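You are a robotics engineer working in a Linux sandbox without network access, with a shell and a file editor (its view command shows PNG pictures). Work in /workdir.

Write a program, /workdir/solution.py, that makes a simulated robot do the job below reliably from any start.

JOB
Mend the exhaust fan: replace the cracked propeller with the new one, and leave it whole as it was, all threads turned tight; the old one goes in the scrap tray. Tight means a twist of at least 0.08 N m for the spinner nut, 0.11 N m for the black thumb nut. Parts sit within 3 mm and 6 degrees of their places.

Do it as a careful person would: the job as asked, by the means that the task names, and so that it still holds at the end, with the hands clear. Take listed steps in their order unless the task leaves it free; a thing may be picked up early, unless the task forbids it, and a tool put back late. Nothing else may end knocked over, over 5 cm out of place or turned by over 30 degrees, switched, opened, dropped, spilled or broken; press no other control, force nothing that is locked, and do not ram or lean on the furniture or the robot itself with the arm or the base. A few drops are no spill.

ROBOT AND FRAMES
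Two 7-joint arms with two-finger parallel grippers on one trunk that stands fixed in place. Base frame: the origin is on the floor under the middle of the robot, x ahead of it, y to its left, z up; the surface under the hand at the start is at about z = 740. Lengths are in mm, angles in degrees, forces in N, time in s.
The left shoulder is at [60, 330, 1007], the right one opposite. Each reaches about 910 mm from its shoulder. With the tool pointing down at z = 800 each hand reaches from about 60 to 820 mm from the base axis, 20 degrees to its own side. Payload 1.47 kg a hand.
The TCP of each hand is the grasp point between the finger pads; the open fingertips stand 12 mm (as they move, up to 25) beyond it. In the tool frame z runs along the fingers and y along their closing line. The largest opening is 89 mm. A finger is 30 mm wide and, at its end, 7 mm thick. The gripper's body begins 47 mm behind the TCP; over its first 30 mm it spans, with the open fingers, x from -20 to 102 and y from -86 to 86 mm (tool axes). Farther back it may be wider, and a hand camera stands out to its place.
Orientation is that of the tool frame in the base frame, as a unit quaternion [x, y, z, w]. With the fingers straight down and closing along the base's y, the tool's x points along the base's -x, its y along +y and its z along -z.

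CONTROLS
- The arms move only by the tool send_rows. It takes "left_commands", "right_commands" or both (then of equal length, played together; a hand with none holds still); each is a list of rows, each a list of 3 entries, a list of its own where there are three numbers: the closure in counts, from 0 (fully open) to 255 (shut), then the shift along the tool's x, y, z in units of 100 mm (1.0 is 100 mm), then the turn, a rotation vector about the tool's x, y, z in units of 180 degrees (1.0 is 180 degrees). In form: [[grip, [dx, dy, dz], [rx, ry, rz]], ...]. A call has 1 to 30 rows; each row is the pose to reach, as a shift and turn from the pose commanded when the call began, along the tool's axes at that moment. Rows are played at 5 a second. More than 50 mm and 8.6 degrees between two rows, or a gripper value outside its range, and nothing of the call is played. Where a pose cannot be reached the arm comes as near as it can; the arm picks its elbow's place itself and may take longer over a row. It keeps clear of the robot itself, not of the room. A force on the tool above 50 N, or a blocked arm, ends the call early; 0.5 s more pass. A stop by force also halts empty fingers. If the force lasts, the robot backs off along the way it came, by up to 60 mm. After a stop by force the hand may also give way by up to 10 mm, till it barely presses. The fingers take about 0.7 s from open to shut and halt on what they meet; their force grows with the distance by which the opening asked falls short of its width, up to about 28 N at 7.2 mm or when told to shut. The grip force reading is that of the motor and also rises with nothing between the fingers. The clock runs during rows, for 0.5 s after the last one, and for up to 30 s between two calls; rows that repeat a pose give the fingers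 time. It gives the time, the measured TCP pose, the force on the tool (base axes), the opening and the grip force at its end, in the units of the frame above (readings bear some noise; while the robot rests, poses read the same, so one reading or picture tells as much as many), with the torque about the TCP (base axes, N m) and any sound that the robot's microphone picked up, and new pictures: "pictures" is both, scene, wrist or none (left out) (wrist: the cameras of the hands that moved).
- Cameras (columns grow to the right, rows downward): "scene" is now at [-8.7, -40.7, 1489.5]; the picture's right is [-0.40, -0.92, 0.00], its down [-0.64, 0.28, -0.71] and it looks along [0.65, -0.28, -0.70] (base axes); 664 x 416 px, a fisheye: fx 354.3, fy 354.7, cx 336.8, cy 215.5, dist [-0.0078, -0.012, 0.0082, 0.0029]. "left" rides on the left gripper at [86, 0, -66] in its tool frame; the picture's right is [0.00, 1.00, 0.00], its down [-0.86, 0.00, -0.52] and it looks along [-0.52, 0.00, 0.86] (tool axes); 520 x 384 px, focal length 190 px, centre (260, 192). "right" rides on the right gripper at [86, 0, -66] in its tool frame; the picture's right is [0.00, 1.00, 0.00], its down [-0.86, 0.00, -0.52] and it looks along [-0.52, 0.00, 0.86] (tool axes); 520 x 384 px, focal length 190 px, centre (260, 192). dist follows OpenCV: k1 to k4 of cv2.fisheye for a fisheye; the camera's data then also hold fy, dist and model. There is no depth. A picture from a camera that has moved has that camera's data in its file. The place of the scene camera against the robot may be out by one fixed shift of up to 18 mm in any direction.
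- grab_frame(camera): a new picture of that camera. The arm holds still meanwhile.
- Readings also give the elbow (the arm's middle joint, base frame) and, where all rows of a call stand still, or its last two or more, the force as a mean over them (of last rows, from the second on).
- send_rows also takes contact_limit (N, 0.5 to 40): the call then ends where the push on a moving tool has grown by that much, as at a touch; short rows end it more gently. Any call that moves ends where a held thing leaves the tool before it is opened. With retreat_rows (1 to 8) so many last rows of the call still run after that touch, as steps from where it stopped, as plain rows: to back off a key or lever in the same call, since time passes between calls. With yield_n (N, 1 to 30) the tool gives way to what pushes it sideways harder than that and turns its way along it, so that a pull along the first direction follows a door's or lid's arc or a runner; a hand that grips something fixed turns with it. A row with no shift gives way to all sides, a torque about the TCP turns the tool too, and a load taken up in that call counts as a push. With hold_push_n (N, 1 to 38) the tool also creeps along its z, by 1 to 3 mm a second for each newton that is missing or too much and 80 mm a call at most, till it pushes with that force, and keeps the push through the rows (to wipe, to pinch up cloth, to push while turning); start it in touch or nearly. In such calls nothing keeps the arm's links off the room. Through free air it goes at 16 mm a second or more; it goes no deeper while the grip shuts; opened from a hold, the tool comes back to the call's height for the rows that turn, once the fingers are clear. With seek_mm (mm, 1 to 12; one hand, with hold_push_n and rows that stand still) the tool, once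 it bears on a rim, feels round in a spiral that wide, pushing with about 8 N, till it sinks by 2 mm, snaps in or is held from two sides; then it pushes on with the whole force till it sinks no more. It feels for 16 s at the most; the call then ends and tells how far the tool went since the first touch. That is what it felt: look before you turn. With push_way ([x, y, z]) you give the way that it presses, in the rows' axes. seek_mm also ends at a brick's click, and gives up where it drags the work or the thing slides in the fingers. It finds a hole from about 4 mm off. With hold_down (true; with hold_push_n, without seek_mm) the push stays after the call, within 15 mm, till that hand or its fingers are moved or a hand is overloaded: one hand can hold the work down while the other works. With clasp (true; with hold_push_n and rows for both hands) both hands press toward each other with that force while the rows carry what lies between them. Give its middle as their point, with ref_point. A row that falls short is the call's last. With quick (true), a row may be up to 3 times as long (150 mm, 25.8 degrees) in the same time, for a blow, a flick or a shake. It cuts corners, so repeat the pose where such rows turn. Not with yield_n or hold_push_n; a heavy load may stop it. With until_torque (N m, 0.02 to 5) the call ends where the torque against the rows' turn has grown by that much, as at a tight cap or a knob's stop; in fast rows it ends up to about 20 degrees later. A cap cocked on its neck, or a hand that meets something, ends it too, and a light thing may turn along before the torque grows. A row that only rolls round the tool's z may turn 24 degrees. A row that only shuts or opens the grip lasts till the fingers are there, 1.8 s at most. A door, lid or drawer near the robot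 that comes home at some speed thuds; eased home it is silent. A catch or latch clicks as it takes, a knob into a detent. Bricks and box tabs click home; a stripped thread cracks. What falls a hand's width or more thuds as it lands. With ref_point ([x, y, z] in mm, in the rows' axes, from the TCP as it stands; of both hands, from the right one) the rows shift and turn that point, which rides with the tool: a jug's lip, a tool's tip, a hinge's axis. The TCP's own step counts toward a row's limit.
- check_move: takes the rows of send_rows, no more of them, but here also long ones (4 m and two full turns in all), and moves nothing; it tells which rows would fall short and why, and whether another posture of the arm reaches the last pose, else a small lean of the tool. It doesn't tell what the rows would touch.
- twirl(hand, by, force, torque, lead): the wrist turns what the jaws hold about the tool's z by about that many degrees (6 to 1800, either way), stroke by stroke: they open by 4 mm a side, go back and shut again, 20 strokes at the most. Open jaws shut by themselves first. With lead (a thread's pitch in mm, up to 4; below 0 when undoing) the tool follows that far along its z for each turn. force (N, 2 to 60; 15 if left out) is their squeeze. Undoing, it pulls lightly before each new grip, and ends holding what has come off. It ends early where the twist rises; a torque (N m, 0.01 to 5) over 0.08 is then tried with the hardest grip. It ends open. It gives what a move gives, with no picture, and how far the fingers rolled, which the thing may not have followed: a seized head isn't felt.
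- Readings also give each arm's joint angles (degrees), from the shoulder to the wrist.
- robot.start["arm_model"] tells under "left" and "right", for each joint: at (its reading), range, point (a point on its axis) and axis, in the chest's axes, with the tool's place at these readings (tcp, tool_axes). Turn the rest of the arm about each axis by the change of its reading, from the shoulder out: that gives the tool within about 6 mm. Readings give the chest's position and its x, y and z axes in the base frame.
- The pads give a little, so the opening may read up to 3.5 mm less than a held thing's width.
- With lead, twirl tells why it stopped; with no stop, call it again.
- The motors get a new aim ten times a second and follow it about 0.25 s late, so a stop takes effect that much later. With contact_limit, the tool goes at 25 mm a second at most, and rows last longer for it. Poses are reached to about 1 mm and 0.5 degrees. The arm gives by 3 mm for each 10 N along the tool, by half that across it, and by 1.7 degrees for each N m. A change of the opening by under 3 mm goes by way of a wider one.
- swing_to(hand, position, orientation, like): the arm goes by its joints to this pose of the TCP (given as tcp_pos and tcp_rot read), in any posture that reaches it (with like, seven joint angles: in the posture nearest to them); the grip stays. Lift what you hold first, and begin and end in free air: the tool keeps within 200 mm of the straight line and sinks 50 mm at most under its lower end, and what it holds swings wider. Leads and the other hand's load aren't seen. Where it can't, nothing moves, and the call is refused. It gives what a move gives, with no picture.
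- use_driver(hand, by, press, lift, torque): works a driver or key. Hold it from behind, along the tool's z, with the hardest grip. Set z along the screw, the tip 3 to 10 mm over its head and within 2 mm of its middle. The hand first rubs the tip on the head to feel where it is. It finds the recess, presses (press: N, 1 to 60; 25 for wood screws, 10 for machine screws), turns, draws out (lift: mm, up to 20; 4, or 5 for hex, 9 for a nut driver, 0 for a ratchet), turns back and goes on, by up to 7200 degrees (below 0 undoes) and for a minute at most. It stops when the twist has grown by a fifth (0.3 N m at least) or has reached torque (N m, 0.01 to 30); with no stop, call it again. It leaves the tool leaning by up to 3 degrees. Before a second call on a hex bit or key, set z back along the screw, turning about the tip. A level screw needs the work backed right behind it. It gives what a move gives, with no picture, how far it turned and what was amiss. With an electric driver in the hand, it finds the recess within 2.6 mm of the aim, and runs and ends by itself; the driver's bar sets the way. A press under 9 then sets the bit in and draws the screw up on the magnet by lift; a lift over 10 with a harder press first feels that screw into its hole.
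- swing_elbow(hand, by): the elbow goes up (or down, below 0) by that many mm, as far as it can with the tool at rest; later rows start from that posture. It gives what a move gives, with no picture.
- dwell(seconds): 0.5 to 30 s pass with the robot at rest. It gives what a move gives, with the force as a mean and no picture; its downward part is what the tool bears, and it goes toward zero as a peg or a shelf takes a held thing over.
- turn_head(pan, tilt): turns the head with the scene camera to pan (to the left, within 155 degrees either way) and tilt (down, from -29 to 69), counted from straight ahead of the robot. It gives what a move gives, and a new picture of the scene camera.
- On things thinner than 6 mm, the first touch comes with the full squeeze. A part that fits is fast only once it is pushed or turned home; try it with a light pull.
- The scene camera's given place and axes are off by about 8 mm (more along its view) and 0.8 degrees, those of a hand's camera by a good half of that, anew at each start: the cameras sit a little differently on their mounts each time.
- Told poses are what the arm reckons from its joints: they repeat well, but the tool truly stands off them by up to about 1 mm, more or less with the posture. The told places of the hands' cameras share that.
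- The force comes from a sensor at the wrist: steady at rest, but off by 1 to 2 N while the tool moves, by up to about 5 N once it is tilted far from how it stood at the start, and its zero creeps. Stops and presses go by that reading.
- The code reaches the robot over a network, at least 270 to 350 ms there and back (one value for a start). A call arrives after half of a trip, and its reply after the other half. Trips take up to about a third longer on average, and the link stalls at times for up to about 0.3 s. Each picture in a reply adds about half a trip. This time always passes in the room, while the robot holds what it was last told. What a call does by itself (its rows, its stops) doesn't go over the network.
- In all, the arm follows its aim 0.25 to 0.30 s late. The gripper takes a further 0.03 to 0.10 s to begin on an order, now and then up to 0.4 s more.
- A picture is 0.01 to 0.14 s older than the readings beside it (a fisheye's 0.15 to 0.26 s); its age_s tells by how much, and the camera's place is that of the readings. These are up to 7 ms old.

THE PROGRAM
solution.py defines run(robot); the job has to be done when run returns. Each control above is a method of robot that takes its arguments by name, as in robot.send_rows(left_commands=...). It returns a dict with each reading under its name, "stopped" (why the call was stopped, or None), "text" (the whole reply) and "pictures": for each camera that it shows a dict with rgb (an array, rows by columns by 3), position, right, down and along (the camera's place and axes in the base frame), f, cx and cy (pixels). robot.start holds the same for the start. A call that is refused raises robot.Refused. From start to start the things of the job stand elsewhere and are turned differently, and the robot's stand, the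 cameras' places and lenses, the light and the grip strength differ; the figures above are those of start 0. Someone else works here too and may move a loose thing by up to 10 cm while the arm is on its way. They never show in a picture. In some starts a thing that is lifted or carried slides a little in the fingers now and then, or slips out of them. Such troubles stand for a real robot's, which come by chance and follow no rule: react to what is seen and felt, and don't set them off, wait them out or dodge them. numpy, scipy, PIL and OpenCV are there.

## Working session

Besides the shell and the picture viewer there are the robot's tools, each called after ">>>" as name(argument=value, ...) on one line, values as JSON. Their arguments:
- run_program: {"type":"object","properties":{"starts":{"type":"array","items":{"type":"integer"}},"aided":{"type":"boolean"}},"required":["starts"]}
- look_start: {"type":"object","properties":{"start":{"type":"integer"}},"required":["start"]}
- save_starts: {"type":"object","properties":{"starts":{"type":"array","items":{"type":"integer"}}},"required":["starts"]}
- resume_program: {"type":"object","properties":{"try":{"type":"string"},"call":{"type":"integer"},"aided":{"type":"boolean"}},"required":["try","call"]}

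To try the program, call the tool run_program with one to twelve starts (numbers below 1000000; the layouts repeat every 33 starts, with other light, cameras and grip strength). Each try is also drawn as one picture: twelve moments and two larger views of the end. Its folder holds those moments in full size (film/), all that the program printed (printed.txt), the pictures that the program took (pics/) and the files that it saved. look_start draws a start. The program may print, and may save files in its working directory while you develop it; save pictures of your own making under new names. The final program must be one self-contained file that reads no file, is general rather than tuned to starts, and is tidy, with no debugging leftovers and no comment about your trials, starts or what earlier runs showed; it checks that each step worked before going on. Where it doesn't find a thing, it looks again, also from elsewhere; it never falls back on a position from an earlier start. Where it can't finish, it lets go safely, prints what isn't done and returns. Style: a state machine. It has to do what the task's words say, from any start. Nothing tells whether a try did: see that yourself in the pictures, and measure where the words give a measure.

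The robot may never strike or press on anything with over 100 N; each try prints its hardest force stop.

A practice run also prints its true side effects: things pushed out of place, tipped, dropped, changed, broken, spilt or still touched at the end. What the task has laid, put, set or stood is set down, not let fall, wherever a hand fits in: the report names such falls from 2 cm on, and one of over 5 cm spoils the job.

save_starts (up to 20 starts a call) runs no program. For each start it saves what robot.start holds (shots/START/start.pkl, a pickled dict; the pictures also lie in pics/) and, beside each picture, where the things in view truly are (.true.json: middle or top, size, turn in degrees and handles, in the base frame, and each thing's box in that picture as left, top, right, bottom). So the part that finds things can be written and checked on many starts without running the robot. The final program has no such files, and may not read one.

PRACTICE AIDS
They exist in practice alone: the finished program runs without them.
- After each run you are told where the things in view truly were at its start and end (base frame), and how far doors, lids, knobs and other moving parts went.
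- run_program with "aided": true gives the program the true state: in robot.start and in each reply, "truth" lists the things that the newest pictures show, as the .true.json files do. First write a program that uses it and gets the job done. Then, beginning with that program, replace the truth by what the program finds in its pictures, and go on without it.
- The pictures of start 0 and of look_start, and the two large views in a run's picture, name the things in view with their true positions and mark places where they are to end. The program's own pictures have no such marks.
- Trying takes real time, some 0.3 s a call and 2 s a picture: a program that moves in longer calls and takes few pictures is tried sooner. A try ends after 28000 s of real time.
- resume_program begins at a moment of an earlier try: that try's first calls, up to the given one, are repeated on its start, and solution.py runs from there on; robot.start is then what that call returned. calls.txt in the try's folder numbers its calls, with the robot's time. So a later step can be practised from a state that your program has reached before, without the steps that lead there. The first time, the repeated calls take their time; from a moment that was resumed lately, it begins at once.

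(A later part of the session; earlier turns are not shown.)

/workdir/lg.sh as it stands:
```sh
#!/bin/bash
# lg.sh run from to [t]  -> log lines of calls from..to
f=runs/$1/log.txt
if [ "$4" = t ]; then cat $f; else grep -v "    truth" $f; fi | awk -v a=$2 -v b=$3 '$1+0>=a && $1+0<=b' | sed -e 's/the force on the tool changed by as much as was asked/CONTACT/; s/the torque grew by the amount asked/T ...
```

View /workdir/v/a.png

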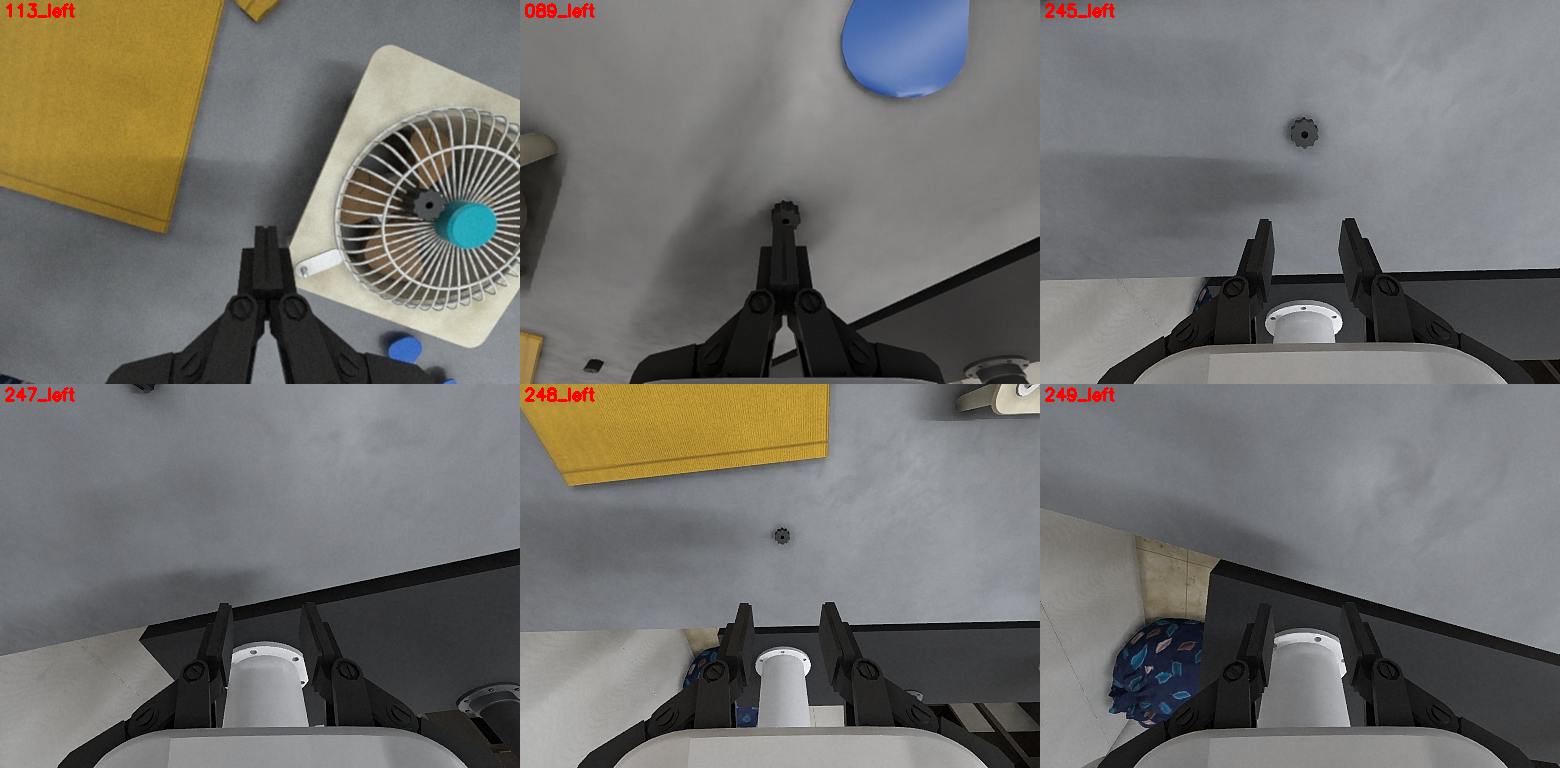

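```bash
cd /workdir && ./lg.sh 012_start17 116 125 t | cut -c1-220; echo; ./lg.sh 012_start23 93 99 | grep -v free_place; W=400 ./lg.sh 012_start23 95 95; echo; ./lg.sh 012_start1 0 300 | grep -n "50 N\|above\|TROUBLE\|blocked" | cut -c1-300
```

```text
 116  381.1   set_grip r n3 <[597.8 -58.0 785.1] 206.5 0> e[0.3 0.3 0.1] F[-1.1 -1.7 0.5] Tz0.01 w32.0 J1/7=-121/-19 
 117  384.1   feel r n11 <[597.2 -57.9 830.9] 206.6 0> e[-0.2 0.4 0.9] F[-0.5 -0.2 -0.4] Tz0.0 w32.0 J1/7=-120/-18 
 118  387.8     truth new 478 -302 753 y-157.0; guard 338 -74 755 y-90.0; spin 318 -378 748 y-30.0; nut 365 140 746 y10.0; nut 320 -278 746 y11.0; old 713 -304 819 y-114.0 TILT1; tray 712 -305 744 y-85.0; fan 5
 118  387.8   look r n14 <[712.5 -303.2 823.8] 182.5 0> e[0.2 -0.1 0.8] F[-0.3 -0.2 -0.2] Tz0.01 w32.0 J1/7=-149/-18 
 118  387.8     spot_tray([712.3 -303.2 744.0], 130, 0.55) -> ([634.28 -315.17 744.00] 0.00)
 118  387.8     find_tray([712.3 -303.2 744.0], 130) -> ([634.28 -315.17 744.00] 0.00)
 118  387.8 SET_DOWN right [634.3 -315.2 744.0] Place.TRAY
 119  390.3   move r n7 <[633.9 -314.9 792.4] 181.5 0> e[-0.4 0.3 0.4] F[-0.4 -0.2 -0.2] Tz0.0 w32.0 J1/7=-138/-23 
 120  392.0   feel r n17 <[634.5 -315.3 782.7] 181.5 0> e[0.2 -0.1 26.7] F[-0.4 -0.2 -0.2] Tz0.01 w32.0 J1/7=-139/-24 ["row 4: CONTACT; the commanded pose now lies on the row's line, as far along as the tool go
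 120  392.0 TROUBLE set_down Trouble('the cracked propeller did not come to stand')
 121  393.8 dwell []
 122  393.8     truth new 478 -302 753 y-157.0; guard 338 -74 755 y-90.0; spin 318 -378 748 y-30.0; nut 365 140 746 y10.0; nut 320 -278 746 y11.0; old 635 -316 778 y-115.0 TILT2; tray 712 -305 744 y-85.0; fan 5
 122  393.8 grab_frame ['taken']
 123  393.8     truth new 478 -302 753 y-157.0; guard 338 -74 755 y-90.0; spin 318 -378 748 y-30.0; nut 365 140 746 y10.0; nut 320 -278 746 y11.0; old 635 -316 778 y-115.0 TILT2; tray 712 -305 744 y-85.0; fan 5
 123  393.8 grab_frame ['taken']

  93  317.7   tugs r n17 <[735.3 -144.9 816.7] 249.2 22> e[0.2 -1.0 0.1] F[-2.3 -0.1 0.0] Tz-0.16 w20.4 J1/7=-12/-58 
  94  320.1   feel r n4 <[735.4 -144.1 825.9] 249.2 22> e[0.3 -0.2 -0.2] F[-1.9 -0.3 0.3] Tz-0.13 w20.4 J1/7=-12/-57 
  94  320.1 SET_DOWN right [299.9 -227.2 740.0] Place.TABLE
  95  326.4   move r n21 <[319.3 -223.8 790.2] 205.0 22> e[19.4 3.4 15.1] F[-1.3 -0.2 -0.5] Tz-0.04 w20.4 J1/7=35/30 ["right hand out of reach, approached as far as the arm can: row 19 (row 19: the arm would me
  95  326.4 TROUBLE set_down Trouble('the right hand did not get there: out of reach')
  96  328.2 dwell []
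  97  328.2 grab_frame ['taken']
  98  328.2 grab_frame ['taken']
  95  326.4   move r n21 <[319.3 -223.8 790.2] 205.0 22> e[19.4 3.4 15.1] F[-1.3 -0.2 -0.5] Tz-0.04 w20.4 J1/7=35/30 ["right hand out of reach, approached as far as the arm can: row 19 (row 19: the arm would meet the robot's body; short by 20.0 mm and 2.0 degrees)"]
  95  326.4 TROUBLE set_down Trouble('the right hand did not get there: out of reach')

163: 128  430.9 swing_to ['stops so far: 1, the hardest at 50 N', 'stopped: the force on the tool passed its limit at 50 N (the readings are from after the stop)']
164: 129  436.4   look r n23 <[624.4 39.0 932.7] 315.5 0> e[-0.4 0.4 -1.0] F[-0.4 -0.2 0.1] Tz-0.01 w88.8 J1/7=24/-96 ['stops so far: 1, the hardest at 50 N']
165: 130  440.7   look r n16 <[586.0 40.9 898.2] 215.4 20> e[0.5 0.0 -0.3] F[-0.7 0.8 0.3] Tz-0.07 w88.8 J1/7=30/2 ['stops so far: 1, the hardest at 50 N']
166: 131  445.0   look r n16 <[591.2 96.3 904.2] 116.0 0> e[-0.9 0.2 -0.4] F[-0.3 0.3 -0.1] Tz-0.02 w88.8 J1/7=44/100 ['stops so far: 1, the hardest at 50 N']
168: 132  449.0   look r n14 <[694.3 -159.1 887.0] 195.0 12> e[-0.2 -0.6 1.3] F[-0.2 0.2 0.0] Tz-0.02 w88.8 J1/7=15/0 ['stops so far: 1, the hardest at 50 N']
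171: 133  452.8   look r n13 <[648.0 90.4 850.1] 215.6 12> e[0.0 0.1 0.1] F[-0.4 0.5 0.6] Tz-0.03 w41.6 J1/7=32/3 ['stops so far: 1, the hardest at 50 N']
174: 134  454.3   grasp r n2 <[647.5 90.5 849.9] 215.7 12> e[-0.3 -0.0 -0.1] F[-0.4 0.4 0.0] Tz-0.03 w41.6 J1/7=32/3 ['stops so far: 1, the hardest at 50 N']
175: 135  459.0   feel r n19 <[647.8 90.4 787.8] 215.1 12> e[-0.1 -0.2 0.3] F[-0.3 0.5 -0.1] Tz-0.03 w41.6 J1/7=32/4 ['stops so far: 1, the hardest at 50 N']
176: 136  460.7   set_grip r n3 <[647.6 90.4 786.6] 215.8 12> e[-0.2 -0.1 -0.9] F[-2.6 -1.8 0.7] Tz-0.02 w31.7 J1/7=32/3 ['stops so far: 1, the hardest at 50 N']
177: 137  463.8   feel r n11 <[648.0 90.4 832.7] 215.7 12> e[0.2 -0.2 0.2] F[-0.6 0.4 -0.4] Tz-0.03 w31.7 J1/7=32/3 ['stops so far: 1, the hardest at 50 N']
178: 138  467.4   look r n14 <[757.8 -137.3 824.0] 195.5 12> e[0.2 0.9 -1.5] F[-0.2 0.4 -0.2] Tz-0.03 w31.7 J1/7=14/0 ['stops so far: 1, the hardest at 50 N']
182: 139  469.4   move r n4 <[765.8 -138.7 795.0] 195.5 12> e[0.1 -0.6 0.5] F[0.1 0.6 -0.1] Tz-0.01 w31.7 J1/7=15/0 ['stops so far: 1, the hardest at 50 N']
183: 140  473.4   feel r n17 <[766.2 -137.6 763.5] 195.0 12> e[0.5 0.5 5.0] F[0.5 0.2 0.6] Tz-0.02 w31.7 J1/7=15/1 ['stops so far: 1, the hardest at 50 N', "row 15: CONTACT; the commanded pose now lies on the row's
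184: 141  475.1   set_grip r n3 <[766.1 -137.8 763.4] 194.9 12> e[-0.1 -0.2 -0.1] F[0.0 0.2 0.0] Tz-0.02 w42.4 J1/7=14/1 ['stops so far: 1, the hardest at 50 N']
185: 142  476.7   look r n4 <[766.0 -137.5 808.8] 194.9 12> e[-0.2 0.1 0.3] F[-0.3 0.5 0.1] Tz-0.03 w42.9 J1/7=14/1 ['stops so far: 1, the hardest at 50 N']
190: 143  481.6   look r n19 <[370.4 -102.2 846.2] 216.6 0> e[-0.1 -0.4 -1.1] F[-0.3 0.1 0.1] Tz-0.01 w42.9 J1/7=24/-2 ['stops so far: 1, the hardest at 50 N']
194: 144  484.3   look r n8 <[427.0 -68.3 788.3] 238.9 12> e[0.0 0.2 0.3] F[-0.5 0.3 0.7] Tz-0.03 w42.4 J1/7=23/-34 ['stops so far: 1, the hardest at 50 N']
197: 145  485.8   grasp r n2 <[427.1 -68.3 788.5] 239.5 12> e[0.1 0.2 0.5] F[-0.8 0.4 0.5] Tz-0.04 w42.4 J1/7=23/-35 ['stops so far: 1, the hardest at 50 N']
198: 146  488.9   feel r n11 <[427.2 -69.1 760.4] 239.4 12> e[0.2 -0.6 -0.1] F[-0.4 0.2 0.2] Tz-0.02 w42.4 J1/7=23/-35 ['stops so far: 1, the hardest at 50 N']
199: 147  490.8   set_grip r n3 <[427.1 -67.8 760.5] 239.0 12> e[0.1 0.7 0.0] F[-0.4 -0.2 0.2] Tz-0.02 w32.0 J1/7=23/-34 ['stops so far: 1, the hardest at 50 N']
200: 148  492.3   move r n3 <[426.7 -68.1 785.2] 239.0 12> e[-0.3 0.4 -0.3] F[-0.6 0.5 -0.2] Tz-0.04 w32.0 J1/7=23/-34 ['stops so far: 1, the hardest at 50 N']
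202: 149  496.4   look r n16 <[647.9 90.5 846.3] 215.9 12> e[0.1 -0.0 -0.2] F[-0.2 0.8 -0.1] Tz-0.04 w32.0 J1/7=32/2 ['stops so far: 1, the hardest at 50 N']
205: 150  497.8   move r n2 <[648.4 89.7 833.0] 215.4 12> e[0.5 -0.7 0.5] F[0.0 0.5 -0.1] Tz-0.02 w32.0 J1/7=32/2 ['stops so far: 1, the hardest at 50 N']
206: 151  501.1   feel r n12 <[648.0 91.0 816.3] 215.3 12> e[0.2 0.5 -0.2] F[1.2 0.3 -0.3] Tz-0.02 w32.0 J1/7=32/3 ['stops so far: 1, the hardest at 50 N']
207: 152  502.8   feel r n15 <[647.7 90.6 807.3] 215.8 12> e[-0.1 0.1 24.8] F[0.6 1.1 -0.9] Tz-0.04 w32.0 J1/7=32/2 ['stops so far: 1, the hardest at 50 N', "row 4: CONTACT; the commanded pose now lies on the row's
209: 154  515.3   feel r n5 <[647.6 90.6 787.2] 215.8 12> e[0.1 0.0 4.7] F[0.2 0.4 0.7] Tz-0.02 w32.0 J1/7=32/3 ['stops so far: 1, the hardest at 50 N', "row 4: CONTACT; the commanded pose now lies on the row's lin
210: 155  517.0   set_grip r n3 <[647.6 90.7 787.3] 215.8 12> e[-0.1 0.1 0.1] F[-0.2 0.0 0.1] Tz-0.02 w42.9 J1/7=32/2 ['stops so far: 1, the hardest at 50 N']
211: 156  518.7   look r n4 <[648.3 90.1 831.8] 215.8 12> e[0.7 -0.5 -0.4] F[0.0 0.2 0.0] Tz-0.01 w42.9 J1/7=32/2 ['stops so far: 1, the hardest at 50 N']
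213: 157  521.5 swing_to ['stops so far: 1, the hardest at 50 N']
216: 158  524.2   look l n6 <[271.8 383.1 803.9] 193.8 0> e[-0.6 -0.5 -0.2] F[0.6 -0.1 -0.7] Tz0.0 w33.9 J1/7=-164/25 ['stops so far: 1, the hardest at 50 N']
219: 159  526.7   look l n7 <[327.2 395.8 778.3] 193.8 0> e[0.2 -0.1 0.3] F[-0.2 -0.2 -0.6] Tz0.01 w33.9 J1/7=-146/28 ['stops so far: 1, the hardest at 50 N']
222: 160  528.1   grasp l n2 <[326.7 395.5 778.0] 194.0 0> e[-0.2 -0.5 0.0] F[1.1 -0.1 -1.1] Tz0.0 w33.9 J1/7=-146/29 ['stops so far: 1, the hardest at 50 N']
223: 161  531.4   feel l n12 <[327.0 396.3 742.6] 194.0 0> e[0.1 0.3 -0.4] F[0.2 0.2 -0.7] Tz-0.01 w33.9 J1/7=-139/27 ['stops so far: 1, the hardest at 50 N']
224: 162  533.1   set_grip l n3 <[326.8 396.5 743.6] 194.0 0> e[-0.1 0.5 0.6] F[0.2 -0.3 -0.9] Tz0.01 w22.7 J1/7=-139/27 ['stops so far: 1, the hardest at 50 N']
225: 163  534.6   move l n3 <[326.3 395.9 768.1] 194.1 0> e[-0.6 -0.1 0.1] F[0.5 -0.7 -0.7] Tz0.01 w22.7 J1/7=-145/28 ['stops so far: 1, the hardest at 50 N']
227: 164  539.9   look l n22 <[647.0 89.1 827.2] 157.6 0> e[-0.9 -1.4 -1.8] F[0.3 -0.1 -0.8] Tz0.0 w22.7 J1/7=-130/-17 ['stops so far: 1, the hardest at 50 N']
230: 165  541.3   move l n2 <[647.3 90.6 815.1] 157.6 0> e[-0.4 0.3 0.1] F[0.4 -0.2 -0.9] Tz0.0 w22.7 J1/7=-129/-18 ['stops so far: 1, the hardest at 50 N']
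231: 166  543.8   feel l n12 <[647.6 90.0 804.6] 158.1 0> e[-0.1 -0.3 5.6] F[-0.1 -0.2 -0.8] Tz0.0 w22.7 J1/7=-130/-18 ['stops so far: 1, the hardest at 50 N', "row 8: CONTACT; the commanded pose now lies on the ro
233: 167  546.2   start_thread l n6 <[647.6 88.7 804.9] 276.3 0> e[0.1 -1.3 0.0] F[-1.5 -1.4 -0.1] Tz-0.2 w22.7 J1/7=-120/93 ['stops so far: 1, the hardest at 50 N']
234: 168  550.9   tugs l n19 <[648.7 90.9 804.0] 38.9 0> e[1.1 1.0 -1.7] F[2.2 1.0 -4.8] Tz-0.01 w22.4 J1/7=-136/-133 ['stops so far: 1, the hardest at 50 N']
236: 169  554.5   turn_back l n13 <[648.0 89.7 803.6] 276.5 0> e[0.4 -0.3 -0.3] F[0.5 -0.2 -0.7] Tz0.01 w32.8 J1/7=-117/91 ['stops so far: 1, the hardest at 50 N']
237: 170  558.0   run_down l n12 <[647.6 90.2 803.3] 38.9 0> e[0.1 0.2 0.0] F[1.1 0.4 -0.8] Tz-0.01 w22.4 J1/7=-136/-133 ['stops so far: 1, the hardest at 50 N']
238: 171  561.7   turn_back l n13 <[647.8 90.0 803.5] 276.9 0> e[0.2 0.1 0.2] F[-0.2 0.2 -0.3] Tz-0.02 w33.6 J1/7=-117/91 ['stops so far: 1, the hardest at 50 N']
239: 172  565.3   run_down l n12 <[648.0 90.5 802.9] 38.6 0> e[0.5 0.5 0.3] F[4.2 1.6 -0.7] Tz0.01 w22.1 J1/7=-134/-134 ['stops so far: 1, the hardest at 50 N']
240: 173  569.0   turn_back l n13 <[647.5 89.7 802.8] 276.8 0> e[-0.1 -0.2 0.2] F[0.3 0.1 -0.8] Tz-0.01 w33.6 J1/7=-117/90 ['stops so far: 1, the hardest at 50 N']
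241: 174  572.5   run_down l n12 <[648.0 90.3 802.2] 38.5 0> e[0.5 0.3 0.2] F[1.1 0.0 -0.2] Tz-0.01 w22.4 J1/7=-135/-133 ['stops so far: 1, the hardest at 50 N']
242: 175  576.2   turn_back l n13 <[647.7 90.1 801.4] 276.8 0> e[0.1 0.1 -0.6] F[0.1 -0.1 -0.8] Tz0.0 w33.6 J1/7=-117/91 ['stops so far: 1, the hardest at 50 N']
243: 176  578.0   run_down l n12 <[647.2 89.1 802.6] -95.7 0> e[-0.3 -0.9 1.3] F[-0.8 -0.7 -0.6] Tz-0.03 w22.4 J1/7=-117/78 ['stops so far: 1, the hardest at 50 N', 'row 4: TORQUE']
244: 177  579.9   turn_back l n4 <[647.7 89.7 801.5] 276.8 0> e[0.1 -0.2 -0.4] F[0.5 0.1 -0.8] Tz0.0 w33.6 J1/7=-116/91 ['stops so far: 1, the hardest at 50 N']
245: 178  581.6   set_grip l n3 <[647.3 90.9 801.8] 276.6 0> e[-0.3 0.9 -0.1] F[-1.2 0.8 -0.2] Tz0.01 w22.7 J1/7=-117/90 ['stops so far: 1, the hardest at 50 N']
246: 179  587.7   run_down l n26 <[647.7 90.7 801.6] 226.7 0> e[0.1 0.8 -0.2] F[2.1 0.0 -0.9] Tz-0.02 w22.7 J1/7=-119/42 ['stops so far: 1, the hardest at 50 N']
247: 180  590.0   turn_back l n6 <[647.6 89.7 801.7] 276.8 0> e[0.0 -0.2 -0.1] F[0.1 -0.1 -0.5] Tz0.0 w32.8 J1/7=-117/90 ['stops so far: 1, the hardest at 50 N']
248: 181  593.6   run_down l n12 <[647.5 90.0 801.2] 38.8 0> e[-0.1 0.1 0.1] F[-0.1 -0.7 -0.6] Tz0.02 w22.4 J1/7=-134/-134 ['stops so far: 1, the hardest at 50 N']
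249: 182  597.3   turn_back l n13 <[647.6 90.3 801.5] 276.8 0> e[0.0 0.3 0.4] F[0.6 -0.2 -0.8] Tz-0.01 w33.6 J1/7=-117/91 ['stops so far: 1, the hardest at 50 N']
250: 183  601.1   run_down l n12 <[647.8 90.0 800.1] 124.1 0> e[0.2 -0.0 -0.4] F[0.5 -1.0 -0.8] Tz0.01 w22.4 J1/7=-125/-55 ['stops so far: 1, the hardest at 50 N', 'row 9: TORQUE']
251: 184  604.2   turn_back l n10 <[647.7 89.9 800.9] 277.0 0> e[0.1 -0.1 0.2] F[0.0 -0.2 -0.8] Tz0.01 w33.6 J1/7=-116/90 ['stops so far: 1, the hardest at 50 N']
252: 185  605.9   set_grip l n3 <[647.4 89.8 801.3] 276.6 0> e[-0.1 -0.2 0.6] F[0.5 0.0 1.8] Tz-0.01 w22.4 J1/7=-116/90 ['stops so far: 1, the hardest at 50 N']
253: 186  612.0   run_down l n26 <[647.3 89.9 801.1] 226.8 0> e[-0.2 -0.1 0.5] F[-0.2 0.3 2.2] Tz0.03 w22.4 J1/7=-118/42 ['stops so far: 1, the hardest at 50 N']
254: 187  614.3   turn_back l n6 <[647.0 90.2 800.6] 276.6 0> e[-0.6 0.3 0.0] F[0.1 0.1 -0.8] Tz0.0 w33.6 J1/7=-116/90 ['stops so far: 1, the hardest at 50 N']
255: 188  620.6   run_down l n26 <[647.6 90.3 800.1] 38.6 0> e[0.1 0.4 0.2] F[-0.1 0.0 -0.7] Tz-0.01 w22.7 J1/7=-133/-134 ['stops so far: 1, the hardest at 50 N']
256: 189  624.3   turn_back l n13 <[647.9 89.8 800.1] 276.8 0> e[0.3 -0.2 0.2] F[0.3 0.0 -0.9] Tz0.01 w32.8 J1/7=-116/90 ['stops so far: 1, the hardest at 50 N']
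257: 190  625.7   run_down l n26 <[647.5 89.8 800.0] -83.4 0> e[-0.1 -0.2 0.8] F[0.4 -0.2 -0.8] Tz-0.01 w22.7 J1/7=-116/90 ['stops so far: 1, the hardest at 50 N', 'row 2: TORQUE']
258: 191  627.6   turn_back l n4 <[647.5 89.8 800.0] 276.6 0> e[-0.1 -0.2 0.1] F[-0.1 0.0 -1.0] Tz0.0 w32.8 J1/7=-116/90 ['stops so far: 1, the hardest at 50 N']
259: 192  629.5   set_grip l n3 <[647.6 89.8 799.8] 277.1 0> e[0.1 -0.1 -0.1] F[-0.7 -0.5 -1.1] Tz0.01 w22.7 J1/7=-116/90 ['stops so far: 1, the hardest at 50 N']
260: 193  635.5   run_down l n26 <[647.1 89.8 799.6] 226.9 0> e[-0.4 -0.1 -0.2] F[-2.7 -0.1 -1.0] Tz0.0 w22.7 J1/7=-117/41 ['stops so far: 1, the hardest at 50 N']
261: 194  637.8   turn_back l n6 <[648.1 90.9 799.1] 276.8 0> e[0.5 1.0 -0.7] F[-0.1 0.1 -0.6] Tz0.01 w32.8 J1/7=-116/90 ['stops so far: 1, the hardest at 50 N']
262: 195  641.5   run_down l n26 <[646.5 90.1 800.3] 182.3 0> e[-1.1 0.1 1.2] F[-0.3 0.3 -0.2] Tz-0.01 w22.7 J1/7=-119/-2 ['stops so far: 1, the hardest at 50 N', 'row 14: TORQUE']
263: 196  644.0   turn_back l n7 <[647.0 90.2 799.2] 276.9 0> e[-0.6 0.2 -0.3] F[0.3 -0.2 -1.1] Tz-0.01 w32.8 J1/7=-116/90 ['stops so far: 1, the hardest at 50 N']
264: 197  645.6   set_grip l n3 <[647.7 89.5 800.0] 276.8 0> e[0.2 -0.5 0.5] F[-1.2 -0.4 -0.9] Tz-0.02 w22.7 J1/7=-116/89 ['stops so far: 1, the hardest at 50 N']
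265: 198  651.7   run_down l n26 <[646.9 89.4 799.5] 226.7 0> e[-0.6 -0.6 0.1] F[-2.9 0.7 -0.2] Tz0.01 w22.4 J1/7=-117/41 ['stops so far: 1, the hardest at 50 N']
266: 199  654.0   turn_back l n6 <[648.4 89.7 799.9] 276.8 0> e[0.8 -0.3 0.5] F[0.7 -0.5 -0.3] Tz0.0 w33.6 J1/7=-116/90 ['stops so far: 1, the hardest at 50 N']
267: 200  658.7   run_down l n26 <[647.3 90.5 798.5] 151.2 0> e[-0.3 0.5 -0.2] F[0.1 0.3 -0.6] Tz0.01 w22.4 J1/7=-121/-32 ['stops so far: 1, the hardest at 50 N', 'row 17: TORQUE']
268: 201  661.6   turn_back l n9 <[647.5 90.4 799.0] 276.8 0> e[-0.0 0.4 -0.0] F[0.1 0.1 -0.8] Tz-0.02 w33.6 J1/7=-116/89 ['stops so far: 1, the hardest at 50 N']
269: 202  663.2   set_grip l n3 <[647.7 90.3 799.3] 276.6 0> e[0.1 0.3 0.3] F[0.6 1.4 -0.6] Tz0.0 w22.4 J1/7=-116/89 ['stops so far: 1, the hardest at 50 N']
270: 203  669.3   run_down l n26 <[647.7 90.2 799.1] 226.7 0> e[0.1 0.2 0.2] F[0.6 3.1 -0.7] Tz0.01 w22.4 J1/7=-117/40 ['stops so far: 1, the hardest at 50 N']
271: 204  671.6   turn_back l n6 <[647.9 90.0 798.8] 276.9 0> e[0.3 -0.0 -0.1] F[0.3 -0.6 -0.6] Tz0.0 w33.6 J1/7=-116/89 ['stops so far: 1, the hardest at 50 N']
272: 205  675.5   run_down l n26 <[647.4 90.1 798.7] 172.5 0> e[-0.2 0.1 0.5] F[1.9 0.0 -1.3] Tz-0.13 w22.7 J1/7=-119/-12 ['stops so far: 1, the hardest at 50 N', 'row 14: TORQUE']
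273: 206  678.1   turn_back l n8 <[646.8 90.1 798.7] 277.0 0> e[-0.7 0.1 0.1] F[0.2 -0.2 -0.8] Tz0.0 w32.8 J1/7=-115/89 ['stops so far: 1, the hardest at 50 N']
274: 207  679.8   set_grip l n3 <[647.6 90.2 799.2] 276.8 0> e[0.1 0.2 0.6] F[0.2 -0.1 1.1] Tz-0.01 w22.4 J1/7=-115/89 ['stops so far: 1, the hardest at 50 N']
275: 208  681.3   run_down l n26 <[647.8 90.1 799.1] 275.4 0> e[0.2 0.2 0.7] F[0.9 0.1 -0.4] Tz-0.09 w22.4 J1/7=-116/88 ['stops so far: 1, the hardest at 50 N', 'row 4: TORQUE']
276: 209  683.2   turn_back l n4 <[647.6 90.3 798.9] 277.2 0> e[0.0 0.4 0.3] F[0.3 -0.1 -0.8] Tz0.01 w33.6 J1/7=-116/89 ['stops so far: 1, the hardest at 50 N']
277: 210  684.9   set_grip l n3 <[647.6 88.7 797.8] 276.5 0> e[0.0 -1.3 -0.8] F[0.8 -0.5 -1.0] Tz-0.05 w22.4 J1/7=-115/89 ['stops so far: 1, the hardest at 50 N']
278: 211  686.3   run_down l n26 <[647.6 88.7 797.8] 275.5 0> e[0.1 -1.2 -0.6] F[-0.2 -0.7 -0.5] Tz-0.08 w22.4 J1/7=-115/88 ['stops so far: 1, the hardest at 50 N', 'row 4: TORQUE']
279: 212  688.0   set_grip l n3 <[647.5 88.8 797.8] 275.5 0> e[-0.1 0.1 -0.0] F[-0.1 0.1 -0.8] Tz0.0 w33.6 J1/7=-116/88 ['stops so far: 1, the hardest at 50 N']
280: 213  689.7   move l n4 <[648.0 89.4 853.4] 275.6 0> e[0.4 0.6 0.4] F[0.2 -0.3 -1.2] Tz0.0 w33.6 J1/7=-116/89 ['stops so far: 1, the hardest at 50 N']
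284: 214  693.6   look l n15 <[347.5 173.7 884.3] 224.6 0> e[-0.6 -0.9 -0.6] F[0.3 0.0 -0.9] Tz0.01 w33.6 J1/7=-43/33 ['stops so far: 1, the hardest at 50 N']
288: 215  696.0   look l n7 <[374.2 199.3 792.7] 224.5 0> e[-0.3 -1.2 0.7] F[0.3 -0.5 -1.0] Tz0.01 w44.5 J1/7=-56/24 ['stops so far: 1, the hardest at 50 N']
291: 216  697.5   grasp l n2 <[375.1 200.2 791.5] 223.9 0> e[0.7 -0.3 -0.5] F[0.4 -0.2 -0.7] Tz0.0 w44.5 J1/7=-57/24 ['stops so far: 1, the hardest at 50 N']
292: 217  700.6   feel l n11 <[374.3 201.4 761.2] 224.6 0> e[-0.1 0.9 0.2] F[0.2 -0.3 -0.9] Tz0.01 w44.5 J1/7=-62/22 ['stops so far: 1, the hardest at 50 N']
293: 218  702.5   set_grip l n3 <[374.0 200.2 760.8] 224.0 0> e[-0.4 -0.3 -0.2] F[0.6 -0.2 -0.7] Tz0.01 w33.9 J1/7=-61/22 ['stops so far: 1, the hardest at 50 N']
294: 219  704.0   move l n3 <[373.7 200.2 785.8] 224.0 0> e[-0.7 -0.3 -0.2] F[0.1 -0.3 -1.4] Tz0.01 w33.9 J1/7=-57/24 ['stops so far: 1, the hardest at 50 N']
296: 220  708.3   look l n17 <[647.5 91.0 856.8] 224.5 0> e[-0.1 0.7 0.8] F[0.5 -0.1 -1.3] Tz0.0 w33.9 J1/7=-118/41 ['stops so far: 1, the hardest at 50 N']
300: 221  709.7   move l n2 <[647.7 90.2 842.1] 225.0 0> e[0.5 0.0 0.1] F[0.0 -0.2 -1.3] Tz0.0 w33.9 J1/7=-118/41 ['stops so far: 1, the hardest at 50 N']
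301: 222  713.0   feel l n12 <[647.4 89.8 825.8] 225.0 0> e[0.1 -0.4 -0.2] F[0.0 -0.1 -1.4] Tz-0.01 w33.9 J1/7=-118/41 ['stops so far: 1, the hardest at 50 N']
302: 223  715.2   feel l n8 <[647.6 90.4 823.1] 224.5 0> e[0.4 0.2 5.1] F[0.3 -0.3 -1.3] Tz0.0 w33.9 J1/7=-118/40 ['stops so far: 1, the hardest at 50 N', "row 7: CONTACT; the commanded pose now lies on the row's l
303: 224  716.9   set_grip l n3 <[647.4 90.8 823.1] 224.6 0> e[-0.2 0.4 -0.0] F[0.3 -0.6 -0.6] Tz0.0 w44.8 J1/7=-118/40 ['stops so far: 1, the hardest at 50 N']
304: 225  718.6   look l n4 <[646.9 89.7 868.0] 224.6 0> e[-0.7 -0.7 -0.1] F[-0.2 -0.2 -0.6] Tz0.01 w44.8 J1/7=-118/41 ['stops so far: 1, the hardest at 50 N']
308: 226  723.4   look l n19 <[254.6 58.3 804.0] 125.4 0> e[0.1 -0.0 0.6] F[-0.1 0.0 -0.9] Tz0.0 w44.8 J1/7=-14/-32 ['stops so far: 1, the hardest at 50 N']
313: 227  726.1   look l n8 <[226.4 164.1 803.7] 135.0 0> e[-0.4 -0.7 0.3] F[0.0 -0.4 -0.7] Tz0.01 w44.8 J1/7=2/-34 ['stops so far: 1, the hardest at 50 N']
319: 228  729.7 TROUBLE locate Trouble('the left hand did not get there: out of reach')
320: 229  731.7 dwell ['stops so far: 1, the hardest at 50 N']
```

```bash
cd /workdir && ./lg.sh 012_start1 160 231 | grep -v "free_place\|turn_back" | cut -c1-180
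```

```text
 160  528.1   grasp l n2 <[326.7 395.5 778.0] 194.0 0> e[-0.2 -0.5 0.0] F[1.1 -0.1 -1.1] Tz0.0 w33.9 J1/7=-146/29 ['stops so far: 1, the hardest at 50 N']
 161  531.4   feel l n12 <[327.0 396.3 742.6] 194.0 0> e[0.1 0.3 -0.4] F[0.2 0.2 -0.7] Tz-0.01 w33.9 J1/7=-139/27 ['stops so far: 1, the hardest at 50 N']
 162  533.1   set_grip l n3 <[326.8 396.5 743.6] 194.0 0> e[-0.1 0.5 0.6] F[0.2 -0.3 -0.9] Tz0.01 w22.7 J1/7=-139/27 ['stops so far: 1, the hardest at 50 N']
 163  534.6   move l n3 <[326.3 395.9 768.1] 194.1 0> e[-0.6 -0.1 0.1] F[0.5 -0.7 -0.7] Tz0.01 w22.7 J1/7=-145/28 ['stops so far: 1, the hardest at 50 N']
 163  534.6 OFFER left 0.00 f
 164  539.9   look l n22 <[647.0 89.1 827.2] 157.6 0> e[-0.9 -1.4 -1.8] F[0.3 -0.1 -0.8] Tz0.0 w22.7 J1/7=-130/-17 ['stops so far: 1, the hardest at 50 N']
 164  539.9     find_fan(([647.9 90.5 802.0] 134.59)) -> ([647.64 90.29 802.00] 134.72)
 164  539.9     HELD spinner nut hang 3.0 foot [647.0 89.1 824.2] sil [1.31 0.18] bore  want yaw -36.07
 165  541.3   move l n2 <[647.3 90.6 815.1] 157.6 0> e[-0.4 0.3 0.1] F[0.4 -0.2 -0.9] Tz0.0 w22.7 J1/7=-129/-18 ['stops so far: 1, the hardest at 50 N']
 166  543.8   feel l n12 <[647.6 90.0 804.6] 158.1 0> e[-0.1 -0.3 5.6] F[-0.1 -0.2 -0.8] Tz0.0 w22.7 J1/7=-130/-18 ['stops so far: 1, the hardest at 50 N', "row 8: CONTACT; the com
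 166  543.8 START_THREAD left 119.00 -0.70
 167  546.2   start_thread l n6 <[647.6 88.7 804.9] 276.3 0> e[0.1 -1.3 0.0] F[-1.5 -1.4 -0.1] Tz-0.2 w22.7 J1/7=-120/93 ['stops so far: 1, the hardest at 50 N']
 168  550.9   tugs l n19 <[648.7 90.9 804.0] 38.9 0> e[1.1 1.0 -1.7] F[2.2 1.0 -4.8] Tz-0.01 w22.4 J1/7=-136/-133 ['stops so far: 1, the hardest at 50 N']
 168  550.9 RUN_DOWN left spinner nut 119.00 238.00
 170  558.0   run_down l n12 <[647.6 90.2 803.3] 38.9 0> e[0.1 0.2 0.0] F[1.1 0.4 -0.8] Tz-0.01 w22.4 J1/7=-136/-133 ['stops so far: 1, the hardest at 50 N']
 172  565.3   run_down l n12 <[648.0 90.5 802.9] 38.6 0> e[0.5 0.5 0.3] F[4.2 1.6 -0.7] Tz0.01 w22.1 J1/7=-134/-134 ['stops so far: 1, the hardest at 50 N']
 174  572.5   run_down l n12 <[648.0 90.3 802.2] 38.5 0> e[0.5 0.3 0.2] F[1.1 0.0 -0.2] Tz-0.01 w22.4 J1/7=-135/-133 ['stops so far: 1, the hardest at 50 N']
 176  578.0   run_down l n12 <[647.2 89.1 802.6] -95.7 0> e[-0.3 -0.9 1.3] F[-0.8 -0.7 -0.6] Tz-0.03 w22.4 J1/7=-117/78 ['stops so far: 1, the hardest at 50 N', 'row 4: TORQUE']
 178  581.6   set_grip l n3 <[647.3 90.9 801.8] 276.6 0> e[-0.3 0.9 -0.1] F[-1.2 0.8 -0.2] Tz0.01 w22.7 J1/7=-117/90 ['stops so far: 1, the hardest at 50 N']
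 179  587.7   run_down l n26 <[647.7 90.7 801.6] 226.7 0> e[0.1 0.8 -0.2] F[2.1 0.0 -0.9] Tz-0.02 w22.7 J1/7=-119/42 ['stops so far: 1, the hardest at 50 N']
 181  593.6   run_down l n12 <[647.5 90.0 801.2] 38.8 0> e[-0.1 0.1 0.1] F[-0.1 -0.7 -0.6] Tz0.02 w22.4 J1/7=-134/-134 ['stops so far: 1, the hardest at 50 N']
 183  601.1   run_down l n12 <[647.8 90.0 800.1] 124.1 0> e[0.2 -0.0 -0.4] F[0.5 -1.0 -0.8] Tz0.01 w22.4 J1/7=-125/-55 ['stops so far: 1, the hardest at 50 N', 'row 9: TORQUE']
 185  605.9   set_grip l n3 <[647.4 89.8 801.3] 276.6 0> e[-0.1 -0.2 0.6] F[0.5 0.0 1.8] Tz-0.01 w22.4 J1/7=-116/90 ['stops so far: 1, the hardest at 50 N']
 186  612.0   run_down l n26 <[647.3 89.9 801.1] 226.8 0> e[-0.2 -0.1 0.5] F[-0.2 0.3 2.2] Tz0.03 w22.4 J1/7=-118/42 ['stops so far: 1, the hardest at 50 N']
 188  620.6   run_down l n26 <[647.6 90.3 800.1] 38.6 0> e[0.1 0.4 0.2] F[-0.1 0.0 -0.7] Tz-0.01 w22.7 J1/7=-133/-134 ['stops so far: 1, the hardest at 50 N']
 190  625.7   run_down l n26 <[647.5 89.8 800.0] -83.4 0> e[-0.1 -0.2 0.8] F[0.4 -0.2 -0.8] Tz-0.01 w22.7 J1/7=-116/90 ['stops so far: 1, the hardest at 50 N', 'row 2: TORQUE']
 192  629.5   set_grip l n3 <[647.6 89.8 799.8] 277.1 0> e[0.1 -0.1 -0.1] F[-0.7 -0.5 -1.1] Tz0.01 w22.7 J1/7=-116/90 ['stops so far: 1, the hardest at 50 N']
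 193  635.5   run_down l n26 <[647.1 89.8 799.6] 226.9 0> e[-0.4 -0.1 -0.2] F[-2.7 -0.1 -1.0] Tz0.0 w22.7 J1/7=-117/41 ['stops so far: 1, the hardest at 50 N']
 195  641.5   run_down l n26 <[646.5 90.1 800.3] 182.3 0> e[-1.1 0.1 1.2] F[-0.3 0.3 -0.2] Tz-0.01 w22.7 J1/7=-119/-2 ['stops so far: 1, the hardest at 50 N', 'row 14: TORQUE']
 197  645.6   set_grip l n3 <[647.7 89.5 800.0] 276.8 0> e[0.2 -0.5 0.5] F[-1.2 -0.4 -0.9] Tz-0.02 w22.7 J1/7=-116/89 ['stops so far: 1, the hardest at 50 N']
 198  651.7   run_down l n26 <[646.9 89.4 799.5] 226.7 0> e[-0.6 -0.6 0.1] F[-2.9 0.7 -0.2] Tz0.01 w22.4 J1/7=-117/41 ['stops so far: 1, the hardest at 50 N']
 200  658.7   run_down l n26 <[647.3 90.5 798.5] 151.2 0> e[-0.3 0.5 -0.2] F[0.1 0.3 -0.6] Tz0.01 w22.4 J1/7=-121/-32 ['stops so far: 1, the hardest at 50 N', 'row 17: TORQUE']
 202  663.2   set_grip l n3 <[647.7 90.3 799.3] 276.6 0> e[0.1 0.3 0.3] F[0.6 1.4 -0.6] Tz0.0 w22.4 J1/7=-116/89 ['stops so far: 1, the hardest at 50 N']
 203  669.3   run_down l n26 <[647.7 90.2 799.1] 226.7 0> e[0.1 0.2 0.2] F[0.6 3.1 -0.7] Tz0.01 w22.4 J1/7=-117/40 ['stops so far: 1, the hardest at 50 N']
 205  675.5   run_down l n26 <[647.4 90.1 798.7] 172.5 0> e[-0.2 0.1 0.5] F[1.9 0.0 -1.3] Tz-0.13 w22.7 J1/7=-119/-12 ['stops so far: 1, the hardest at 50 N', 'row 14: TORQUE']
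 207  679.8   set_grip l n3 <[647.6 90.2 799.2] 276.8 0> e[0.1 0.2 0.6] F[0.2 -0.1 1.1] Tz-0.01 w22.4 J1/7=-115/89 ['stops so far: 1, the hardest at 50 N']
 208  681.3   run_down l n26 <[647.8 90.1 799.1] 275.4 0> e[0.2 0.2 0.7] F[0.9 0.1 -0.4] Tz-0.09 w22.4 J1/7=-116/88 ['stops so far: 1, the hardest at 50 N', 'row 4: TORQUE']
 210  684.9   set_grip l n3 <[647.6 88.7 797.8] 276.5 0> e[0.0 -1.3 -0.8] F[0.8 -0.5 -1.0] Tz-0.05 w22.4 J1/7=-115/89 ['stops so far: 1, the hardest at 50 N']
 211  686.3   run_down l n26 <[647.6 88.7 797.8] 275.5 0> e[0.1 -1.2 -0.6] F[-0.2 -0.7 -0.5] Tz-0.08 w22.4 J1/7=-115/88 ['stops so far: 1, the hardest at 50 N', 'row 4: TORQUE']
 212  688.0   set_grip l n3 <[647.5 88.8 797.8] 275.5 0> e[-0.1 0.1 -0.0] F[-0.1 0.1 -0.8] Tz0.0 w33.6 J1/7=-116/88 ['stops so far: 1, the hardest at 50 N']
 213  689.7   move l n4 <[648.0 89.4 853.4] 275.6 0> e[0.4 0.6 0.4] F[0.2 -0.3 -1.2] Tz0.0 w33.6 J1/7=-116/89 ['stops so far: 1, the hardest at 50 N']
 213  689.7 GUARD_ON 
 213  689.7 PICK left guard 0.00 f
 213  689.7 LOCATE left guard
 214  693.6   look l n15 <[347.5 173.7 884.3] 224.6 0> e[-0.6 -0.9 -0.6] F[0.3 0.0 -0.9] Tz0.01 w33.6 J1/7=-43/33 ['stops so far: 1, the hardest at 50 N']
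 214  693.6     spot_part(guard, [374.4 199.1 740.0], 30) -> [374.37 200.64 740.00]
 214  693.6     fit_tabs([374.1 200.0 740.0]) -> ([374.43 200.48 740.00] 134.27)
 214  693.6     find_part(guard, [374.4 199.1 740.0], 30) -> ([374.43 200.48 740.00] 134.27)
 215  696.0   look l n7 <[374.2 199.3 792.7] 224.5 0> e[-0.3 -1.2 0.7] F[0.3 -0.5 -1.0] Tz0.01 w44.5 J1/7=-56/24 ['stops so far: 1, the hardest at 50 N']
 215  696.0     confirm_part(guard, [374.4 200.5 740.0]) -> [374.44 200.24 740.00]
 215  696.0 GRASP left guard <[374.4 200.5 792.0] 224.3 0> [374.4 200.5 740.0]
 216  697.5   grasp l n2 <[375.1 200.2 791.5] 223.9 0> e[0.7 -0.3 -0.5] F[0.4 -0.2 -0.7] Tz0.0 w44.5 J1/7=-57/24 ['stops so far: 1, the hardest at 50 N']
 217  700.6   feel l n11 <[374.3 201.4 761.2] 224.6 0> e[-0.1 0.9 0.2] F[0.2 -0.3 -0.9] Tz0.01 w44.5 J1/7=-62/22 ['stops so far: 1, the hardest at 50 N']
 218  702.5   set_grip l n3 <[374.0 200.2 760.8] 224.0 0> e[-0.4 -0.3 -0.2] F[0.6 -0.2 -0.7] Tz0.01 w33.9 J1/7=-61/22 ['stops so far: 1, the hardest at 50 N']
 219  704.0   move l n3 <[373.7 200.2 785.8] 224.0 0> e[-0.7 -0.3 -0.2] F[0.1 -0.3 -1.4] Tz0.01 w33.9 J1/7=-57/24 ['stops so far: 1, the hardest at 50 N']
 219  704.0 OFFER left 0.00 f
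 220  708.3   look l n17 <[647.5 91.0 856.8] 224.5 0> e[-0.1 0.7 0.8] F[0.5 -0.1 -1.3] Tz0.0 w33.9 J1/7=-118/41 ['stops so far: 1, the hardest at 50 N']
 220  708.3     find_fan(([647.6 90.3 802.0] 134.72)) -> ([647.22 90.20 802.00] 134.84)
 220  708.3     HELD guard hang 21.0 foot [647.5 91.0 835.8] sil [0.41 0.12] bore  want yaw 134.72
 220  708.3     fit_tabs([647.5 91.0 835.8]) -> ([648.18 90.44 835.80] 134.57)
 221  709.7   move l n2 <[647.7 90.2 842.1] 225.0 0> e[0.5 0.0 0.1] F[0.0 -0.2 -1.3] Tz0.0 w33.9 J1/7=-118/41 ['stops so far: 1, the hardest at 50 N']
 222  713.0   feel l n12 <[647.4 89.8 825.8] 225.0 0> e[0.1 -0.4 -0.2] F[0.0 -0.1 -1.4] Tz-0.01 w33.9 J1/7=-118/41 ['stops so far: 1, the hardest at 50 N']
 223  715.2   feel l n8 <[647.6 90.4 823.1] 224.5 0> e[0.4 0.2 5.1] F[0.3 -0.3 -1.3] Tz0.0 w33.9 J1/7=-118/40 ['stops so far: 1, the hardest at 50 N', "row 7: CONTACT; the commande
 224  716.9   set_grip l n3 <[647.4 90.8 823.1] 224.6 0> e[-0.2 0.4 -0.0] F[0.3 -0.6 -0.6] Tz0.0 w44.8 J1/7=-118/40 ['stops so far: 1, the hardest at 50 N']
 225  718.6   look l n4 <[646.9 89.7 868.0] 224.6 0> e[-0.7 -0.7 -0.1] F[-0.2 -0.2 -0.6] Tz0.01 w44.8 J1/7=-118/41 ['stops so far: 1, the hardest at 50 N']
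 225  718.6 NUTS_ON 
 225  718.6 PICK left thumb nut0 0.00 f
 225  718.6 LOCATE left thumb nut0
 226  723.4   look l n19 <[254.6 58.3 804.0] 125.4 0> e[0.1 -0.0 0.6] F[-0.1 0.0 -0.9] Tz0.0 w44.8 J1/7=-14/-32 ['stops so far: 1, the hardest at 50 N']
 226  723.4     spot_part(thumb nut, [284.7 14.5 740.0], 30) -> None
 226  723.4     find_part(thumb nut, [284.7 14.5 740.0], 30) -> None
 226  723.4     spot_part(thumb nut, [284.7 14.5 740.0], 130) -> [262.20 127.04 740.00]
 226  723.4     find_part(thumb nut, [284.7 14.5 740.0], 130) -> ([263.80 126.64 740.00] 0.00)
 227  726.1   look l n8 <[226.4 164.1 803.7] 135.0 0> e[-0.4 -0.7 0.3] F[0.0 -0.4 -0.7] Tz0.01 w44.8 J1/7=2/-34 ['stops so far: 1, the hardest at 50 N']
 227  726.1     spot_part(thumb nut, [263.8 126.6 740.0], 30) -> None
 227  726.1     find_part(thumb nut, [263.8 126.6 740.0], 30) -> None
 227  726.1     spot_part(thumb nut, [263.8 126.6 740.0], 130) -> [224.80 231.64 740.00]
 227  726.1     find_part(thumb nut, [263.8 126.6 740.0], 130) -> ([223.36 231.87 740.00] 0.00)
 228  729.7   look l n8 <[184.1 250.4 804.2] 147.8 0> e[5.9 -9.6 0.8] F[-0.4 -0.5 -0.9] Tz0.0 w44.8 J1/7=80/49 ['left hand out of reach, approached as far as the arm can: row 6 (ro
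 228  729.7 TROUBLE locate Trouble('the left hand did not get there: out of reach')
 229  731.7 dwell ['stops so far: 1, the hardest at 50 N']
 230  731.7 grab_frame ['taken']
 231  731.7 grab_frame ['taken']
```

```bash
cd /workdir && sed -i "s/| cut -c1/| sed -e \"s\/'stops so far[^']*',\\\\? \\\\?\/\/; s\/; the commanded pose now lies.*\/\/; s\/ \\\\[\\\\]\$\/\/\" | cut -c1/" lg.sh && cat lg.sh && for s in 1 17; do echo start $s; grep "J1/7" runs/012_start$s/log.txt | awk '$1<=131' | grep -v "tugs\|turn_back\|set_grip\|grasp" | sed -E 's/^ *([0-9]+) +[0-9.]+ +([a-z_]+) ([lr]) n[0-9]+ <\[([-0-9]+)\.[0-9] ([-0-9]+)\.[0-9] ([-0-9]+)\.[0-9]\] ([-0-9]+)\.[0-9] ([0-9]+)>.*J1\/7=([-0-9\/]+).*/\1 \2 \3 \4,\5,\6 y\7 l\8 J\9/' | tail -22 | paste -sd'|'; done
```

```text
#!/bin/bash
# lg.sh run from to [t]  -> log lines of calls from..to
f=runs/$1/log.txt
if [ "$4" = t ]; then cat $f; else grep -v "    truth" $f; fi | awk -v a=$2 -v b=$3 '$1+0>=a && $1+0<=b' | sed -e 's/the force on the tool changed by as much as was asked/CONTACT/; s/the torque grew by the amount asked/TORQUE/; s/ ([a-z]* hand)//; s/stopped in row/row/; s/; the commanded pose is now the measured one//' | sed -e "s/'stops so far[^']*',\? \?//; s/; the commanded pose now lies.*//; s/ \[\]$//" | cut -c1-${W:-210}
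start 1
37 look l 736,2,849 y153 l22 J25/0|41 feel l 733,5,808 y100 l22 J9/-60|82 feel l 733,3,825 y208 l22 J42/60|83 move l 407,409,775 y193 l22 J31/55|84 feel l 410,411,745 y192 l22 J-35/118|86 look l 410,412,790 y193 l22 J-134/58|87 look l 648,90,865 y224 l0 J-11/86|90 feel l 648,90,822 y224 l0 J-11/87|92 feel l 649,89,841 y224 l0 J-11/87|93 move l 372,200,791 y224 l0 J-93/90|94 feel l 373,199,761 y224 l0 J-81/85|96 look l 374,199,806 y224 l0 J-95/91|97 look l 594,112,907 y157 l0 J-26/23|98 look l 648,90,850 y157 l0 J-15/23|102 feel l 649,90,795 y39 l0 J-19/-89|123 feel l 648,89,814 y276 l0 J-7/137|124 move l 323,395,772 y193 l0 J-136/38|125 feel l 323,395,741 y194 l0 J-128/40|127 look l 323,394,786 y194 l0 J-137/38|129 look r 624,39,932 y315 l0 J24/-96|130 look r 586,40,898 y215 l20 J30/2|131 look r 591,96,904 y116 l0 J44/100
start 17
68 feel r 319,-278,740 y191 l0 J-20/-14|70 look r 318,-278,785 y191 l0 J-16/-18|71 look r 599,-59,864 y225 l0 J-4/-3|74 feel r 597,-57,823 y225 l0 J-4/-2|76 feel r 597,-58,842 y225 l0 J-3/-3|77 move r 338,-72,790 y224 l0 J-15/-6|78 feel r 337,-73,762 y224 l0 J-14/5|80 look r 337,-72,806 y224 l0 J-15/-10|81 look r 545,-84,908 y207 l0 J-14/12|82 look r 597,-57,849 y206 l0 J-5/16|86 feel r 598,-58,795 y87 l0 J11/128|107 feel r 597,-58,815 y325 l0 J-17/-92|108 move r 317,-378,773 y169 l0 J-145/30|109 feel r 317,-377,741 y169 l0 J-139/29|111 look r 317,-377,786 y169 l0 J-146/31|112 look r 682,-301,893 y182 l0 J-143/-18|113 look r 597,-58,850 y207 l0 J-120/-18|115 feel r 597,-58,784 y207 l0 J-121/-20|117 feel r 597,-57,830 y206 l0 J-120/-18|118 look r 712,-303,823 y182 l0 J-149/-18|119 move r 633,-314,792 y181 l0 J-138/-23|120 feel r 634,-315,782 y181 l0 J-139/-24
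```

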